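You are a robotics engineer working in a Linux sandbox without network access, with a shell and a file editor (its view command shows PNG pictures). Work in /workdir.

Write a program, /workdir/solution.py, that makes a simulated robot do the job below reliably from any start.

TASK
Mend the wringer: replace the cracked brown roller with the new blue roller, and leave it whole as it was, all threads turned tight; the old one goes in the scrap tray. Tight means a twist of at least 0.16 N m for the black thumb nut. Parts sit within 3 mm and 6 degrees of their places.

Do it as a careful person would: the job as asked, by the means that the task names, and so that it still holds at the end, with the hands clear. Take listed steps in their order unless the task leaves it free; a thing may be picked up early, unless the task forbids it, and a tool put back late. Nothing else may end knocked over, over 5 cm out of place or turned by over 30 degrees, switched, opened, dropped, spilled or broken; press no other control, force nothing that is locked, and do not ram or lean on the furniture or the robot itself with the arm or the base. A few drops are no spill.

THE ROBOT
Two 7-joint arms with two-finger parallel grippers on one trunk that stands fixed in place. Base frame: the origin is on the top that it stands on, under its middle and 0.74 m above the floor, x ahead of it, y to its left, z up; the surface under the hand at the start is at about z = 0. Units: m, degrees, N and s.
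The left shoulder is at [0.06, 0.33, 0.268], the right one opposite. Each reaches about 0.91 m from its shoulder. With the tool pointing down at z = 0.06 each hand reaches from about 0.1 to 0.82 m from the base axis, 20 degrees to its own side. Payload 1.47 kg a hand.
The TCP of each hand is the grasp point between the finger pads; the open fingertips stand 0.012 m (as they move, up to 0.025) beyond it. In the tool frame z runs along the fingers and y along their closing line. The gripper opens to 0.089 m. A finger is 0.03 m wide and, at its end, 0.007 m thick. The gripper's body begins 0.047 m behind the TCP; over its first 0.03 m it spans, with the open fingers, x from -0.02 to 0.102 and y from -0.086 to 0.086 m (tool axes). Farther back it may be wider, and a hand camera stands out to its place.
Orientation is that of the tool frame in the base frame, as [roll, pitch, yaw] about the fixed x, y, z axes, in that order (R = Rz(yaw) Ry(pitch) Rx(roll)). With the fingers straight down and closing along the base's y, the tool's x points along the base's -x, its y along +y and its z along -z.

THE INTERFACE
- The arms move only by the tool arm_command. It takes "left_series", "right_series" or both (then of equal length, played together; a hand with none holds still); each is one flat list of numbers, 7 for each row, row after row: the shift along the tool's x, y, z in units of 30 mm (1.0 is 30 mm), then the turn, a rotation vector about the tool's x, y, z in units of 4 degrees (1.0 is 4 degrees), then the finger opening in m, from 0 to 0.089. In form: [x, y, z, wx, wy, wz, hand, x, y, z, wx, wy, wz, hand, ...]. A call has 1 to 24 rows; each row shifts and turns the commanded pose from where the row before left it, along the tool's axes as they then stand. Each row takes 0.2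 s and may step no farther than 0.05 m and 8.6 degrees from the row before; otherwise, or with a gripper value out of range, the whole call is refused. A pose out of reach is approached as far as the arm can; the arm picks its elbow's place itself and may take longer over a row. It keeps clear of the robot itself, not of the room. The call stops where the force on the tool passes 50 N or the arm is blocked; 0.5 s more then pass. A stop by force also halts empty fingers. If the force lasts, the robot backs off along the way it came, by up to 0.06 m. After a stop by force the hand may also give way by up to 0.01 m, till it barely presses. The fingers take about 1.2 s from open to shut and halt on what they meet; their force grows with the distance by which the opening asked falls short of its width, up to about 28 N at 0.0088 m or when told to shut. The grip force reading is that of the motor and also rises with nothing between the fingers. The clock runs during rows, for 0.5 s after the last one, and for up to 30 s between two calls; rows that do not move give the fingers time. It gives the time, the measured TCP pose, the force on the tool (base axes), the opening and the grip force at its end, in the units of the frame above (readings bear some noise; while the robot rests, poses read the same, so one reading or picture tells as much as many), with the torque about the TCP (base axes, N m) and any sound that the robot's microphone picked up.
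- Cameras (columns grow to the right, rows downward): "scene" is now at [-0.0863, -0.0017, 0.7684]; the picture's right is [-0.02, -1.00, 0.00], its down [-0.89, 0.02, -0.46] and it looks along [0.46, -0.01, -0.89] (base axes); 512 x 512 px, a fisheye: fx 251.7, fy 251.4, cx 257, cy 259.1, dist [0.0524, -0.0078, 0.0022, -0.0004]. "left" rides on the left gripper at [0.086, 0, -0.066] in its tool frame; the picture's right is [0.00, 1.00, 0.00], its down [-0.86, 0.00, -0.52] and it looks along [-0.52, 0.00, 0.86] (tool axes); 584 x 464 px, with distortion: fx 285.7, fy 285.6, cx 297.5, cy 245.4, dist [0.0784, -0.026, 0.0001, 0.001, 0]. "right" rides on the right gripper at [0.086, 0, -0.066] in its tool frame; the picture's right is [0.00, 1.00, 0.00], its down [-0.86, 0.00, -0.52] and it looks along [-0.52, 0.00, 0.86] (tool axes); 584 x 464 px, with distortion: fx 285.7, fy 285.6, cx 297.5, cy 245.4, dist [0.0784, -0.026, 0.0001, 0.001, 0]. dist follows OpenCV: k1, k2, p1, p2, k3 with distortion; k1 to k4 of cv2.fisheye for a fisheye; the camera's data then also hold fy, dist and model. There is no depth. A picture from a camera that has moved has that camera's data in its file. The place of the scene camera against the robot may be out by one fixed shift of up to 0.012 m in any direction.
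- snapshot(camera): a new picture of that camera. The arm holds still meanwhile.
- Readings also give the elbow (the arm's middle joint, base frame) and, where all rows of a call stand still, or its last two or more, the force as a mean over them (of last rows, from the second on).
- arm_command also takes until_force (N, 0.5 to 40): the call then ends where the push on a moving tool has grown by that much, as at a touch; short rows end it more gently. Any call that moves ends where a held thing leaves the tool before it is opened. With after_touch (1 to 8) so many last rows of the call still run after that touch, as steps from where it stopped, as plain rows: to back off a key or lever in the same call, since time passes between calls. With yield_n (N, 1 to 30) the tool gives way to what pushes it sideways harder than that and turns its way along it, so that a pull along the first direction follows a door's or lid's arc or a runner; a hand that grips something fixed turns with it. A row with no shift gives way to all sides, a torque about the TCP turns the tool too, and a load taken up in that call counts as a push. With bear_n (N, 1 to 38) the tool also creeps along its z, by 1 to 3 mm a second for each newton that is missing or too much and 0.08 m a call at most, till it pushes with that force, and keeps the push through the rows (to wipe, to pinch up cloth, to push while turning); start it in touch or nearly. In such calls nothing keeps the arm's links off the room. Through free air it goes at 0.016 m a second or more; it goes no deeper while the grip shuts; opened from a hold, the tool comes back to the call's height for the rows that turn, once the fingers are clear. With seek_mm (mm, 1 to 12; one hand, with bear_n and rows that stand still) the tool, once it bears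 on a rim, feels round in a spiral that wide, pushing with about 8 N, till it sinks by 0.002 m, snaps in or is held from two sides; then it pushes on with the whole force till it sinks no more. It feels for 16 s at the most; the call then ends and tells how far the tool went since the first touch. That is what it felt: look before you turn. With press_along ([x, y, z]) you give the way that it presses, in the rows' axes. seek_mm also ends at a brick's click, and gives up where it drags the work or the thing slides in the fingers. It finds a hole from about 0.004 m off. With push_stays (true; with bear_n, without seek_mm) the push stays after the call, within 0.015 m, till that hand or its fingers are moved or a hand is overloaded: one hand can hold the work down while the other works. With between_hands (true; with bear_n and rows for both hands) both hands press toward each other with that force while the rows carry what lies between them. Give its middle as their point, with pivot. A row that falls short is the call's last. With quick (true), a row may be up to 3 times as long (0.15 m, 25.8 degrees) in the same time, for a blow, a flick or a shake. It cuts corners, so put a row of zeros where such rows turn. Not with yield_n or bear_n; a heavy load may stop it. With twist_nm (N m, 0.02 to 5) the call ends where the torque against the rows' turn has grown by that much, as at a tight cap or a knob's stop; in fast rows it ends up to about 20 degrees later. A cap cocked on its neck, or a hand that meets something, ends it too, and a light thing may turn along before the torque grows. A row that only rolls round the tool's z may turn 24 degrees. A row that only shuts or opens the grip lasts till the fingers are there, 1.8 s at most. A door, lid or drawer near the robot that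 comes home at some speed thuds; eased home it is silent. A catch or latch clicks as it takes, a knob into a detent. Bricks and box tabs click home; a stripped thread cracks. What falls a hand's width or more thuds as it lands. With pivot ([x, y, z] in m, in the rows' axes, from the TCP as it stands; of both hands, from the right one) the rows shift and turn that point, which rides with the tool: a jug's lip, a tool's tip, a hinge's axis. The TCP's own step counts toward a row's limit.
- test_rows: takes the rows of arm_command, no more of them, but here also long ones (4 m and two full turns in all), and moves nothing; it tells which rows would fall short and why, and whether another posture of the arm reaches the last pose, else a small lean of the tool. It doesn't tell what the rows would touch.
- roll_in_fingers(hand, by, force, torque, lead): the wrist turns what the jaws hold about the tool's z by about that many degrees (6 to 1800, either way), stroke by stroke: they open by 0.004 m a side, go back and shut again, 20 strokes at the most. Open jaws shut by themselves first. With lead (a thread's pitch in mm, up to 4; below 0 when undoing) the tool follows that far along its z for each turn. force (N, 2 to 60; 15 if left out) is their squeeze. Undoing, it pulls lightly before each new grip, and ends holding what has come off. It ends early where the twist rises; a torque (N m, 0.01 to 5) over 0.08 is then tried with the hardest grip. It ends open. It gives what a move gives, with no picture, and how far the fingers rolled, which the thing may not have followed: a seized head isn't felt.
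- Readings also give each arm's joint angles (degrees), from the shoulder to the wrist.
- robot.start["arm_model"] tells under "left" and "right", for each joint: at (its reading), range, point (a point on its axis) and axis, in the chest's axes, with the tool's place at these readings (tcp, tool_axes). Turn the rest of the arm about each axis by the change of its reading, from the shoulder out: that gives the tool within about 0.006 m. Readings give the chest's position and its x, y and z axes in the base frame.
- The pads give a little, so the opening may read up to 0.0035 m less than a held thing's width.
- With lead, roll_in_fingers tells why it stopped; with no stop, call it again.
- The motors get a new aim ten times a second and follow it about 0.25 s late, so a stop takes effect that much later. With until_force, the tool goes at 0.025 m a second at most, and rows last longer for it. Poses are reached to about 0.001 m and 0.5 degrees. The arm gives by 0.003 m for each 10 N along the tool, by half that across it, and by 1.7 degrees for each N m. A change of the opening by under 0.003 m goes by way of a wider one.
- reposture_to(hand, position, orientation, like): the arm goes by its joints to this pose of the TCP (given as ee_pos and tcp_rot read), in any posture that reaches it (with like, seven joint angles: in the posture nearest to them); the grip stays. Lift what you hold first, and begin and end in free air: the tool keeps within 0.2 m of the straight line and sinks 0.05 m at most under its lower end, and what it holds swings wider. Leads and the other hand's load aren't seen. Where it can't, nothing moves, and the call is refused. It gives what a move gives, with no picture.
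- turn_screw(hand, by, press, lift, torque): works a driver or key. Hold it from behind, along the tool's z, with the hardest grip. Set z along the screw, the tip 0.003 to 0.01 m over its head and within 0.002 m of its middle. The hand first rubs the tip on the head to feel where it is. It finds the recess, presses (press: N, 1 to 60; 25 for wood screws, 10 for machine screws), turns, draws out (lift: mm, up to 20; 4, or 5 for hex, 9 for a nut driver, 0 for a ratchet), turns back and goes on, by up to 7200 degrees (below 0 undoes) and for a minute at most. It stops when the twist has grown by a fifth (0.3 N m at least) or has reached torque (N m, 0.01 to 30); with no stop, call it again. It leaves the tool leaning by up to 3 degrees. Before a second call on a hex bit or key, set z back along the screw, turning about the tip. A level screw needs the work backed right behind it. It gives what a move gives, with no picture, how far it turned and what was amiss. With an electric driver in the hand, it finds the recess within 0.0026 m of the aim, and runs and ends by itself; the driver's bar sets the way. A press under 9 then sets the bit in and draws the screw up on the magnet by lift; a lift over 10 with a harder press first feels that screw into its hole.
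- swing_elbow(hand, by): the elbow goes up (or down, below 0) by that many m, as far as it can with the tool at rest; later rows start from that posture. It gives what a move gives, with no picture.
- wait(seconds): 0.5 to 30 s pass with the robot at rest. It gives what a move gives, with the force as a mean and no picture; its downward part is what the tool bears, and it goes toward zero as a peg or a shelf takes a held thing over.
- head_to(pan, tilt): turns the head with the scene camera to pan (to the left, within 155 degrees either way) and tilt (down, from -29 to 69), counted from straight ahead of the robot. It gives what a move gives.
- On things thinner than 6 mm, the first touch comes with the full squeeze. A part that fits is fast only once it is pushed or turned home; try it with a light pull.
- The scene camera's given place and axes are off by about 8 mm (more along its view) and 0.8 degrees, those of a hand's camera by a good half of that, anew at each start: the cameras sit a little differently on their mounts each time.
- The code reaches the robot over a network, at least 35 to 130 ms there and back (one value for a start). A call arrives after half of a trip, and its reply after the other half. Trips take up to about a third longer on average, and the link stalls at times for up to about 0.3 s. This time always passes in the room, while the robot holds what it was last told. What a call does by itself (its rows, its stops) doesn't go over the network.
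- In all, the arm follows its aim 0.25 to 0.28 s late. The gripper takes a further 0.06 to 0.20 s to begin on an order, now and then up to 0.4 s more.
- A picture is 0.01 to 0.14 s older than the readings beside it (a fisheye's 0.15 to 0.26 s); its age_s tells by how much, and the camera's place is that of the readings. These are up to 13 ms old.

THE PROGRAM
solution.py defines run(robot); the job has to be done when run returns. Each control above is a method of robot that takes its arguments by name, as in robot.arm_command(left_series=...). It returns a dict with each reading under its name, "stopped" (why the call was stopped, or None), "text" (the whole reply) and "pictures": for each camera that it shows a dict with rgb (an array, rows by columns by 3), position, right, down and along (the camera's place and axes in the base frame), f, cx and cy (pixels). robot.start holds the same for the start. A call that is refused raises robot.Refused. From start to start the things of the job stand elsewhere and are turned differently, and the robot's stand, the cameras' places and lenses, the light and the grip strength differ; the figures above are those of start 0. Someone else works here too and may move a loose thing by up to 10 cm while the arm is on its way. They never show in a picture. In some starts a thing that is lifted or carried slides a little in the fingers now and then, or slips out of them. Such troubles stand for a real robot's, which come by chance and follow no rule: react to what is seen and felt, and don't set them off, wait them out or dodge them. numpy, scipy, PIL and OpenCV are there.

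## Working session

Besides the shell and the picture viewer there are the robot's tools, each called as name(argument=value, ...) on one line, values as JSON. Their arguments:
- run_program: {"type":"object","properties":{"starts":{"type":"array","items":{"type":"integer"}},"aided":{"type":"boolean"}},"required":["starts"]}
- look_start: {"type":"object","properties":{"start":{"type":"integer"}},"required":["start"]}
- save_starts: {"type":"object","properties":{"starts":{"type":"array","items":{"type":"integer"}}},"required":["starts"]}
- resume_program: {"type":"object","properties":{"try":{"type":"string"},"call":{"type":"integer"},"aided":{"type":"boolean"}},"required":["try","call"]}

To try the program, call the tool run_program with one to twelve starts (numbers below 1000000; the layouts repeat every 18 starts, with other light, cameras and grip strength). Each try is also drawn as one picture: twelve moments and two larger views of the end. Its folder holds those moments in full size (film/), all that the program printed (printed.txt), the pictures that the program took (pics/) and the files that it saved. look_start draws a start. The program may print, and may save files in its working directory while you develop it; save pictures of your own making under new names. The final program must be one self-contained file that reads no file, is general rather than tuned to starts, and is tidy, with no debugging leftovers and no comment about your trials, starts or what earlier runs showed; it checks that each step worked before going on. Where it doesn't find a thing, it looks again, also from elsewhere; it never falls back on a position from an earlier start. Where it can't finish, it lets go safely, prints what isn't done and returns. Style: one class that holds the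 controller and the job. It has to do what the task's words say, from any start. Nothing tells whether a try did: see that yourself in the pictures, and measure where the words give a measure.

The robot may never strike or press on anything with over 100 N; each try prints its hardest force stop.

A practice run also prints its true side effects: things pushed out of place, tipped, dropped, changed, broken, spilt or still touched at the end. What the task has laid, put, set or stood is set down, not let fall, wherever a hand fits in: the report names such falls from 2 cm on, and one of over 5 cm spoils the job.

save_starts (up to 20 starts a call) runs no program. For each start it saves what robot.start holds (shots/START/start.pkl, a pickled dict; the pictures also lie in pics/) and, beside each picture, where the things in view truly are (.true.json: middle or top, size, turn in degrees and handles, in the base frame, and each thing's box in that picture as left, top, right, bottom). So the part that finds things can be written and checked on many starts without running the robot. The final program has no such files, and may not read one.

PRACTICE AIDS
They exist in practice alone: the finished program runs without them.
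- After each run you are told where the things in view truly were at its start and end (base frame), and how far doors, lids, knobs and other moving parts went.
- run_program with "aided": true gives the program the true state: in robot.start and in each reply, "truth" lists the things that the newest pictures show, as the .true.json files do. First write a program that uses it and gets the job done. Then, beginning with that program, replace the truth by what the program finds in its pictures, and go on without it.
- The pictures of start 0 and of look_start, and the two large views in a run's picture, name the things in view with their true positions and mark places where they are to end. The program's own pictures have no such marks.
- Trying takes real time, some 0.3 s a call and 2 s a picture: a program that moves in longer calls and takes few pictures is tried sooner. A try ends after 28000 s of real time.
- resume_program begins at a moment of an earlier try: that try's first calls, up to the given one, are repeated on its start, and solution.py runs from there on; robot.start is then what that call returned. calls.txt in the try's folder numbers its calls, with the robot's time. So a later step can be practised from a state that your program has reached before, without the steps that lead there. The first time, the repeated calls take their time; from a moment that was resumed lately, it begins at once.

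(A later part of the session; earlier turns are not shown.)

```bash
cd /workdir && cat dev/hook.py dev/devrun.py dev/mk.sh dev/off.py dev/snaps.py; ls runs; nproc
```

```text
import pickle as _pickle, time as _time
_LOG = open('log.txt', 'w')
def log(*a):
    print(*a, file=_LOG, flush=True)
class _Spy:
    def __init__(s, robot):
        s._r = robot; s.start = robot.start; s.Refused = robot.Refused; s.n = 0; s.meta = []; s.truth = None; s.last = robot.start
        _pickle.dump(robot.start, open('start.pkl', 'wb'))
    def __getattr__(s, name):
        import sys
        def call(**kw):
            f = sys._getframe(1); who = []
            while f and len(who) < 4 and f.f_code.co_name != 'run':
                if f.f_code.co_name not in ('send', 'move', '<lambda>', '<genexpr>', '<listcomp>'): who.append(f.f_code.co_name)
                f = f.f_back
            try: r = getattr(s._r, name)(**kw)
            except s.Refused as e:
                log('REFUSED', name, who, str(e)[:200]); raise
            h = kw.get('hand') or kw.get('camera') or ('left' if 'left_series' in kw else 'right')
            if 'left_ee_pos' in r: s.last = r
            if name == 'snapshot':
                s.n += 1; s.truth = r.get('truth')
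                pic = dict(r['pictures'][h]); pic['png'] = cv2.imencode('.png', pic.pop('rgb'))[1]
                with open('snaps.pkl', 'ab') as out:
                    _pickle.dump(dict(n=s.n, who=who, camera=h, pic=pic, mem={k: getattr(getattr(s, '__dict__').get('w'), k, None) for k in ('mount', 'poses', 'calibrated', 'seated', 'held', 'opening', 'hands')}, state=dict({k: v for k, v in s.last.items() if k not in ('pictures', 'text', 'arm_model')}, truth=s.truth)), out)
                log('  snap', s.n, h, '<'.join(who))
                if s.truth and h != 'scene' and who[1] not in ('survey', 'circle'):
                    p = np.array(s.last[h + '_ee_pos'])
                    near = sorted([t for t in s.truth if 'centre' in t and t['name'][:5] not in ('white', 'leafl')], key=lambda t: np.linalg.norm((t['centre'] - p)[:2]))[:2]
                    log('  true', [(t['name'][-7:], t['centre'], t['yaw'], t['tilt']) for t in near])
            elif name == 'test_rows':
                log('  test', '<'.join(who[:2]), r['text'][:150].replace('\n', ' '))
            elif h in ('left', 'right'):
                log('%6.1f' % r['time'], h[0], '<'.join(who[:3]), r[h + '_ee_pos'], r[h + '_tcp_rot'], 'F', r[h + '_contact_force'], 'T', r[h + '_ft_torque'], 'w', r[h + '_grip_width'], r[h + '_finger_force'],
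                    np.round(r[h + '_joint angles']).astype(int).tolist(), (r['stopped'] or '')[20:70], r.get('sound', ''))
            return r
        return call


def fmt(T): return np.round(T[:3, 3] * 1000, 1).tolist(), round(float(bearing_of(T[:3, 0])), 1)
def note(*a): log('#', *a)
def run(robot):
    import traceback
    robot = _Spy(robot); w = WringerRepair(robot); robot.w = w
    try:
        w.mend()
        print('done', w.state['time'])
    except Exception as e:
        log(traceback.format_exc()); print('FAILED', repr(e), w.state['time'])
    w.look('scene')
cd /workdir; cat dev/p1.py dev/p1b.py dev/p2.py dev/p3.py dev/p4.py dev/p5.py dev/hook.py ${1:-dev/devrun.py} > solution.py; python3 -m py_compile solution.py
import sys, os, time, glob, pickle
sys.path.insert(0,'/workdir/dev')
from snaps import load, sheet
src=''.join(open('/workdir/dev/%s.py'%n).read() for n in ('p1','p1b','p2','p3','p4','p5') if os.path.exists('/workdir/dev/%s.py'%n))
exec(compile(src,'main','exec'))
def note(*a): print('#',*a)
class Fake:
    class Refused(Exception): pass
    def __init__(s,d): s.start=pickle.load(open(d+'/start.pkl','rb')); s.S=load(d); s.i=0
    def snapshot(s,camera): x=s.S[s.i]; return dict(x['state'],pictures={x['camera']:x['pic']})
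def opened(d):
    r=Fake(d); w=WringerRepair(r)
    def view(n):
        r.i=n-1; w.state=r.S[n-1]['state']; w.__dict__.update({k:__import__('copy').deepcopy(x) for k,x in r.S[n-1].get('mem',{}).items() if x is not None}); v=w.look(r.S[n-1]['camera']); v['truth']=r.S[n-1]['state'].get('truth'); v['who']=r.S[n-1]['who']; v['tool']=w.tool(v['camera']) if v['camera']!='scene' else None; return v
    return w,view,r
def truths(r,name):
    return [t for s in [r.start]+[x['state'] for x in r.S] for t in s.get('truth') or [] if t['name']==name]
def draw(w,v,kind,pose,size=None,sc=3):
    im=v['rgb'].copy(); im[~w.unhidden(v)]//=2; im[~w.unhidden(v),0]+=40
    p,n,f,wt=w.edges(v,kind,pose,3); px=project(v,w.eye(v),placed(pose,p))
    im=cv2.resize(im,None,fx=sc,fy=sc,interpolation=cv2.INTER_CUBIC)
    for a,b,c in zip(px,f,wt):
        cv2.circle(im,tuple(np.round((a+.5)*sc-.5).astype(int)),1,(255,0,0),-1)
        if c>.3: cv2.circle(im,tuple(np.round((b+.5)*sc-.5).astype(int)),1,(0,255,0),-1)
    if size:
        c=np.nan_to_num(project(v,w.eye(v),placed(pose,(OUTLINES.get(kind) or OUTLINES[kind_of(kind)])[0][0].mean(0))),nan=200)
        im=cv2.getRectSubPix(im,(size*sc,size*sc),tuple(c*sc))
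    return im
def fmt(T): return np.round(T[:3,3]*1000,1).tolist(), round(float(bearing_of(T[:3,0])),1)
def rechart(w,view,n):
    V=[view(i) for i in range(1,9)]; view(n); keep=dict(w.poses); m=dict(w.mount); c=set(w.calibrated)
    view(10); w.mount={k:np.eye(4) for k in w.mount}; w.poses={k:w.poses[k] for k in ('wringer','tray','new roller')}; w.chart(V)
    return view(n)
import pickle, cv2, numpy as np, glob, sys
def load(d):
    out=[]
    with open(d+'/snaps.pkl','rb') as f:
        while True:
            try: s=pickle.load(f)
            except EOFError: break
            s['pic']['rgb']=cv2.imdecode(s['pic'].pop('png'),1); out.append(s)
    return out
def sheet(ims,cols,sc,out='/tmp/m.png'):
    ims=[cv2.resize(i,None,fx=sc,fy=sc,interpolation=cv2.INTER_AREA if sc<1 else cv2.INTER_CUBIC) for i in ims]
    h=max(i.shape[0] for i in ims); w=max(i.shape[1] for i in ims)
    W=np.zeros((h*((len(ims)+cols-1)//cols),w*cols,3),np.uint8)
    for k,i in enumerate(ims): W[k//cols*h:k//cols*h+i.shape[0],k%cols*w:k%cols*w+i.shape[1]]=i if i.ndim==3 else i[...,None]
    cv2.imwrite(out,W[:,:,::-1])
if __name__=='__main__':
    S=load(sys.argv[1]); idx=[int(a) for a in sys.argv[4:]] or range(1,len(S)+1)
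    ims=[]
    for i in idx:
        im=S[i-1]['pic']['rgb'].copy(); cv2.putText(im,'%d %s'%(i,'<'.join(S[i-1]['who'][1:3])),(5,22),0,0.7,(255,0,0),2); ims.append(im)
    sheet(ims,int(sys.argv[2]),float(sys.argv[3]))
002_start3
003_start0
004_start0
005_start0
006_start1
006_start11
006_start2
006_start4
007_start3
008_start0
008_start13
008_start18
008_start3
008_start31
008_start36
008_start49
008_start54
009_start19
009_start20
009_start22
009_start23
009_start25
009_start26
009_start27
009_start28
009_start29
009_start30
009_start32
009_start33
010_start19
010_start22
010_start23
010_start29
2
```

```bash
cd /workdir && grep -nE "fit_in|fit in|carry" runs/010_start19/log.txt | tail -22 | cut -c1-210; echo; grep -nE "fit_in|fit in" runs/010_start22/log.txt | tail -20 | cut -c1-210
```

```text
363: 480.4 l carry<deliver<transfer [0.4197, 0.6905, 0.062] [179.9, -31.8, -179.7] F [-0.4, 0.2, -1.0] T [0.01, -0.01, -0.03] w 0.0242 28.4 [-175, -58, 121, 89, 25, 80, 123]  
399: 522.0 l carry<deliver<transfer [0.2018, 0.3205, 0.1587] [-154.0, -0.1, 89.7] F [0.2, -0.3, -3.8] T [0.01, 0.01, -0.01] w 0.0401 27.6 [1, -41, 1, 162, 2, 85, 91]  
400: 527.4 l carry<deliver<transfer [0.2906, 0.0277, 0.1709] [-176.6, 0.3, 12.2] F [-0.6, 0.4, -3.4] T [0.01, 0.01, -0.02] w 0.0401 28.4 [27, -12, 25, 138, 4, 56, 62]  
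401: 529.4 l carry<deliver<transfer [0.2678, -0.03, 0.0696] [179.8, 0.1, -0.2] F [-0.8, 0.5, -4.3] T [-0.02, -0.02, 0.04] w 0.0401 27.6 [31, 6, 29, 140, -5, 34, 64]  
429: 566.3 l carry<deliver<transfer [0.184, 0.4306, 0.2564] [-158.2, -0.1, 114.1] F [-0.2, 0.5, -4.1] T [-0.01, -0.01, 0.01] w 0.0397 27.9 [-78, -56, 32, 147, 12, 102, 51]  
430: 570.7 l carry<deliver<transfer [0.2028, 0.3226, 0.163] [-153.8, 0.0, 90.1] F [-0.5, -0.4, -3.7] T [0.01, -0.06, 0.01] w 0.0397 27.7 [-48, -57, 45, 159, 25, 95, 59]  
431: 571.5 l settle<fit_in<deliver [0.2013, 0.3208, 0.1583] [-153.8, 0.0, 90.1] F [0.4, 0.4, -3.2] T [-0.02, -0.02, 0.0] w 0.0397 27.7 [-47, -57, 46, 160, 25, 94, 59]  
432: 572.3 l settle<fit_in<deliver [0.2025, 0.3198, 0.1576] [-153.3, 0.1, 89.6] F [0.6, -0.1, -4.6] T [0.01, -0.02, -0.02] w 0.0397 27.8 [-48, -56, 46, 160, 25, 94, 59]  
433: 573.0 l settle<fit_in<deliver [0.2009, 0.3197, 0.1576] [-153.9, -0.5, 90.1] F [-0.2, 0.5, -3.6] T [-0.01, -0.03, -0.01] w 0.0397 27.7 [-47, -57, 46, 160, 26, 94, 60]  
434: 573.8 l settle<fit_in<deliver [0.2027, 0.3206, 0.1584] [-153.4, 0.0, 90.1] F [0.9, 0.2, -3.6] T [0.03, -0.01, -0.01] w 0.0397 27.9 [-48, -56, 46, 160, 25, 94, 60]  
435: 575.9 l fit_in<deliver<transfer [0.2015, 0.3209, 0.1398] [-153.5, -0.1, 89.8] F [0.8, -0.3, -4.1] T [0.0, -0.05, -0.1] w 0.0397 28.0 [-47, -55, 48, 162, 27, 90, 60] ft hand): the force on the tool changed 
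436:# fit in new roller (0.0, 0.0) 3 23.9 [-0.3  0.3]
437: 578.7 l fit_in<deliver<transfer [0.2017, 0.3209, 0.1158] [-153.4, 0.0, 89.8] F [-0.2, 0.0, -2.8] T [-0.07, -0.02, 0.01] w 0.0397 28.2 [-47, -52, 52, 164, 30, 85, 61] eft hand): the force on the tool change
438:# fit in new roller (0.0, 0.0) 8 -0.1 [-0.1  0.3]
462: 606.9 l carry<deliver<transfer [0.2755, 0.4876, 0.279] [179.6, -32.2, -179.8] F [0.6, -0.4, -0.8] T [0.0, -0.01, 0.01] w 0.024 28.0 [-37, -17, 12, 126, -11, 100, 154]  
463: 609.5 l carry<deliver<transfer [0.2059, 0.4253, 0.1732] [179.6, -32.2, -179.7] F [0.1, 0.0, -1.3] T [0.0, -0.01, 0.05] w 0.024 28.1 [-36, -31, 16, 154, -5, 86, 158]  
464: 610.3 l settle<fit_in<deliver [0.2079, 0.4254, 0.1682] [-179.7, -32.1, 180.0] F [-0.2, -0.5, -1.7] T [-0.03, -0.01, 0.01] w 0.024 27.9 [-36, -30, 16, 154, -4, 85, 158]  
465: 611.0 l settle<fit_in<deliver [0.2069, 0.4262, 0.169] [179.6, -32.1, 179.8] F [-0.4, -0.7, -1.0] T [-0.02, 0.01, 0.04] w 0.024 27.0 [-36, -30, 16, 154, -5, 85, 157]  
466: 611.8 l settle<fit_in<deliver [0.207, 0.4254, 0.1686] [-179.7, -32.1, 180.0] F [0.7, 0.0, -1.1] T [0.02, 0.01, 0.01] w 0.024 27.8 [-36, -30, 16, 154, -4, 85, 157]  
467: 612.6 l settle<fit_in<deliver [0.207, 0.4255, 0.1686] [-179.7, -32.1, 179.9] F [0.1, 0.0, -1.9] T [-0.01, 0.0, 0.02] w 0.024 28.3 [-36, -30, 16, 154, -4, 85, 157]  
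468: 615.4 l fit_in<deliver<transfer [0.2083, 0.4255, 0.1416] [179.7, -32.2, -179.8] F [-0.2, 0.0, -0.7] T [-0.01, -0.01, -0.02] w 0.024 27.4 [-36, -27, 17, 157, -5, 79, 159] eft hand): the force on the tool ch
469:# fit in near bearing (0.0, 0.0) 3 -0.3 [ 1.  -0.2]

320: 521.3 l settle<fit_in<deliver [0.245, 0.0554, 0.1599] [179.5, -14.6, -89.6] F [-0.9, -0.5, -3.8] T [0.18, -0.01, 0.02] w 0.04 28.3 [71, -32, -20, 161, -2, 38, -36]  
321: 522.1 l settle<fit_in<deliver [0.2448, 0.0557, 0.1597] [179.5, -14.9, -90.1] F [0.5, 0.5, -4.1] T [0.13, 0.01, -0.02] w 0.04 27.9 [71, -33, -21, 161, -2, 38, -37]  
322: 523.0 l settle<fit_in<deliver [0.2456, 0.0548, 0.1598] [179.5, -14.8, -90.1] F [0.8, -1.4, -4.9] T [0.16, -0.01, -0.03] w 0.04 27.8 [71, -32, -21, 161, -2, 38, -37]  
323: 523.9 l settle<fit_in<deliver [0.2456, 0.0546, 0.1608] [179.5, -14.6, -89.6] F [-0.7, 0.4, -3.9] T [0.15, -0.03, 0.01] w 0.04 28.5 [71, -32, -20, 160, -2, 39, -36]  
324: 526.1 l fit_in<deliver<transfer [0.2455, 0.0544, 0.1425] [179.9, -14.8, -89.8] F [-0.3, -0.1, -4.0] T [0.11, 0.01, -0.07] w 0.04 27.6 [71, -30, -21, 162, -2, 34, -37] ft hand): the force on the tool change
325:# fit in new roller (0.0, 0.0) 3 24.4 [ 0.2 -0.7]
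326: 528.9 l fit_in<deliver<transfer [0.2455, 0.0555, 0.1179] [179.8, -14.6, -89.9] F [-1.1, 1.1, -1.7] T [-0.04, -0.01, 0.04] w 0.04 27.9 [72, -26, -23, 164, -1, 28, -39] eft hand): the force on the tool chang
327:# fit in new roller (0.0, 0.0) 8 -0.2 [0.2 0.4]
```

```bash
cd /workdir && grep -nE "^#|true" runs/010_start29/log.txt | tail -42 | cut -c1-220; head -c 1500 runs/010_start29/calls.txt
```

```text
27:# found wringer ([296.0, 222.0, 0.0], 90.0) 0.79
28:# found tray ([362.0, -132.0, 0.0], 3.0) 0.74
29:# found new roller ([200.0, 480.0, 0.0], 135.0) 0.7
30:# handle 0.0
31:# handle 0.8628472
41:# rod far nut ([295.1, 70.6, 186.4], -90.0) 0.97
52:# rod far nut ([294.9, 70.6, 186.1], -90.0) 0.95
63:# rod near nut ([295.0, 370.5, 185.7], -90.0) 0.91
64:# wringer ([295.0, 220.6, 0.0], -90.0) 0.2998886314255835
119:# set down far nut 0.4 True
175:# set down near nut 1.3 True
182:  true [('ure bar', [0.294, 0.22, 0.176], -90.0, 1), (' roller', [0.294, 0.22, 0.102], -90.0, 6)]
184:# plan bar left ([295.0, 220.6, 192.7], -90.0) [-0.  0. -1.] ([490.0, 650.0, 26.7], -30.0) [-0. -0. -1.]
193:  true [('ure bar', [0.295, 0.22, 0.176], -90.0, 0), (' roller', [0.294, 0.22, 0.102], -90.0, 6)]
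194:# in fingers bar ([295.2, 220.6, 166.0], -90.1) ([295.1, 220.6, 166.0], -90.1) 0.68 along 0.01
200:# set down bar 0.7 True
207:  true [('bearing', [0.294, 0.115, 0.129], -90.0, 2), (' spring', [0.294, 0.115, 0.151], -90.0, 2)]
209:# plan far bearing left ([306.6, 115.6, 141.7], 180.0) [-0.53  0.   -0.85] ([410.0, 181.7, 33.7], -90.0) [-0.   -0.53 -0.85]
221:  true [('bearing', [0.294, 0.115, 0.129], -90.0, 2), (' spring', [0.294, 0.115, 0.151], -90.0, 2)]
222:# in fingers far bearing ([295.0, 114.8, 108.0], -90.0) ([295.6, 115.1, 108.0], -90.0) 0.8 along 0.69
225:# DROPPED far bearing ([325.4, 124.6, 203.1], -163.6)
231:  true [(' roller', [0.295, 0.22, 0.102], -90.0, 6), ('umb nut', [0.17, 0.049, 0.009], -116.0, 0)]
232:# recognise far bearing ([273.4, 264.6, 0.0], 0.0) 2.0 ([274.1, 267.0, 0.0], -95.5) 0.35 moved [ 0.1514 21.9265]
254:# recognise far bearing ([285.4, 246.6, 0.0], 0.0) 1.84 ([302.8, 259.1, 0.0], -95.5) 0.29 moved [ 0.1364 21.9065]
258:  true [(' roller', [0.295, 0.22, 0.102], -90.0, 6), ('bearing', [0.294, 0.325, 0.129], -90.0, 3)]
259:# recognise far bearing ([260.8, 177.1, 0.0], 0.0) 2.0 ([257.2, 171.1, 0.0], -176.0) 0.32 moved [ 0.0991 80.5887]
281:# recognise far bearing ([286.8, 245.1, 0.0], 0.0) 1.88 ([279.6, 255.8, 0.0], 178.3) 0.3 moved [2.34000e-02 8.62874e+01]
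285:  true [(' roller', [0.295, 0.22, 0.102], -90.0, 6), ('bearing', [0.294, 0.325, 0.129], -90.0, 3)]
286:# recognise far bearing ([259.6, 177.8, 0.0], 0.0) 2.0 ([255.4, 176.6, 0.0], -172.5) 0.37 moved [0.0828 9.2836]
308:# recognise far bearing ([285.6, 245.8, 0.0], 0.0) 1.86 ([303.7, 256.9, 0.0], -166.1) 0.34 moved [ 0.0242 15.6539]
312:  true [(' roller', [0.295, 0.22, 0.102], -90.0, 6), ('bearing', [0.294, 0.325, 0.129], -90.0, 3)]
313:# recognise far bearing ([257.7, 186.9, 0.0], 0.0) 2.0 ([256.3, 174.2, 0.0], 178.7) 0.3 moved [ 0.0954 15.1969]
335:# recognise far bearing ([285.7, 246.9, 0.0], 0.0) 1.89 ([278.3, 256.2, 0.0], 179.9) 0.31 moved [ 0.0254 14.0392]
339:  true [(' roller', [0.295, 0.22, 0.102], -90.0, 6), ('bearing', [0.294, 0.325, 0.129], -90.0, 3)]
340:# recognise far bearing ([258.3, 178.2, 0.0], 0.0) 2.0 ([253.7, 176.2, 0.0], -170.7) 0.36 moved [0.0837 9.4274]
362:# recognise far bearing ([286.3, 246.2, 0.0], 0.0) 1.82 ([269.4, 252.7, 0.0], 135.4) 0.27 moved [9.60000e-03 4.44711e+01]
1 0.8 s arm_command
2 1.6 s arm_command
3 5.1 s reposture_to
4 5.9 s arm_command
5 6.7 s arm_command
6 7.5 s arm_command
7 11.3 s reposture_to
8 12.1 s arm_command
9 14.7 s reposture_to
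10 14.8 s snapshot
11 16.4 s reposture_to
12 16.5 s snapshot
13 20.9 s reposture_to
14 21.1 s snapshot
15 22.9 s reposture_to
16 23.1 s snapshot
17 25.0 s reposture_to
18 25.1 s snapshot
19 26.8 s reposture_to
20 26.9 s snapshot
21 30.6 s reposture_to
22 30.7 s snapshot
23 32.6 s reposture_to
24 32.7 s snapshot
25 33.9 s head_to
26 34.0 s snapshot
27 46.0 s arm_command
28 49.2 s arm_command
29 49.3 s snapshot
30 52.8 s arm_command
31 52.9 s snapshot
32 56.3 s arm_command
33 56.4 s snapshot
34 59.9 s arm_command
35 60.0 s snapshot
36 61.0 s arm_command
37 66.6 s reposture_to
38 67.8 s arm_command
39 67.9 s snapshot
40 71.5 s arm_command
41 71.6 s snapshot
42 75.1 s arm_command
43 75.3 s snapshot
44 78.8 s arm_command
45 78.9 s snapshot
46 80.3 s arm_command
47 86.0 s reposture_to
48 87.2 s arm_command
49 87.3 s snapshot
50 90.7 s arm_command
51 90.8 s snapshot
52 94.3 s arm_command
53 94.4 s snapshot
54 97.9 s arm_command
55 98.0 s snapshot
56 99.3 s arm_command
57 104.7 s reposture_to
58 105.9 s arm_command
59 107.9 s arm_command
60 108.8 s arm_command
61 110.2 s arm_command
62 113.4 s arm_command
63 114.6 s arm_command
64 118.0 s arm_command
65 118.9 s arm_command
66 120.1 s arm_command
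67 123.3 s arm_command
68 124.5 s arm_command
69 127.8 s arm_command
70 128.7 s arm_command
71 130.1 s arm_
```

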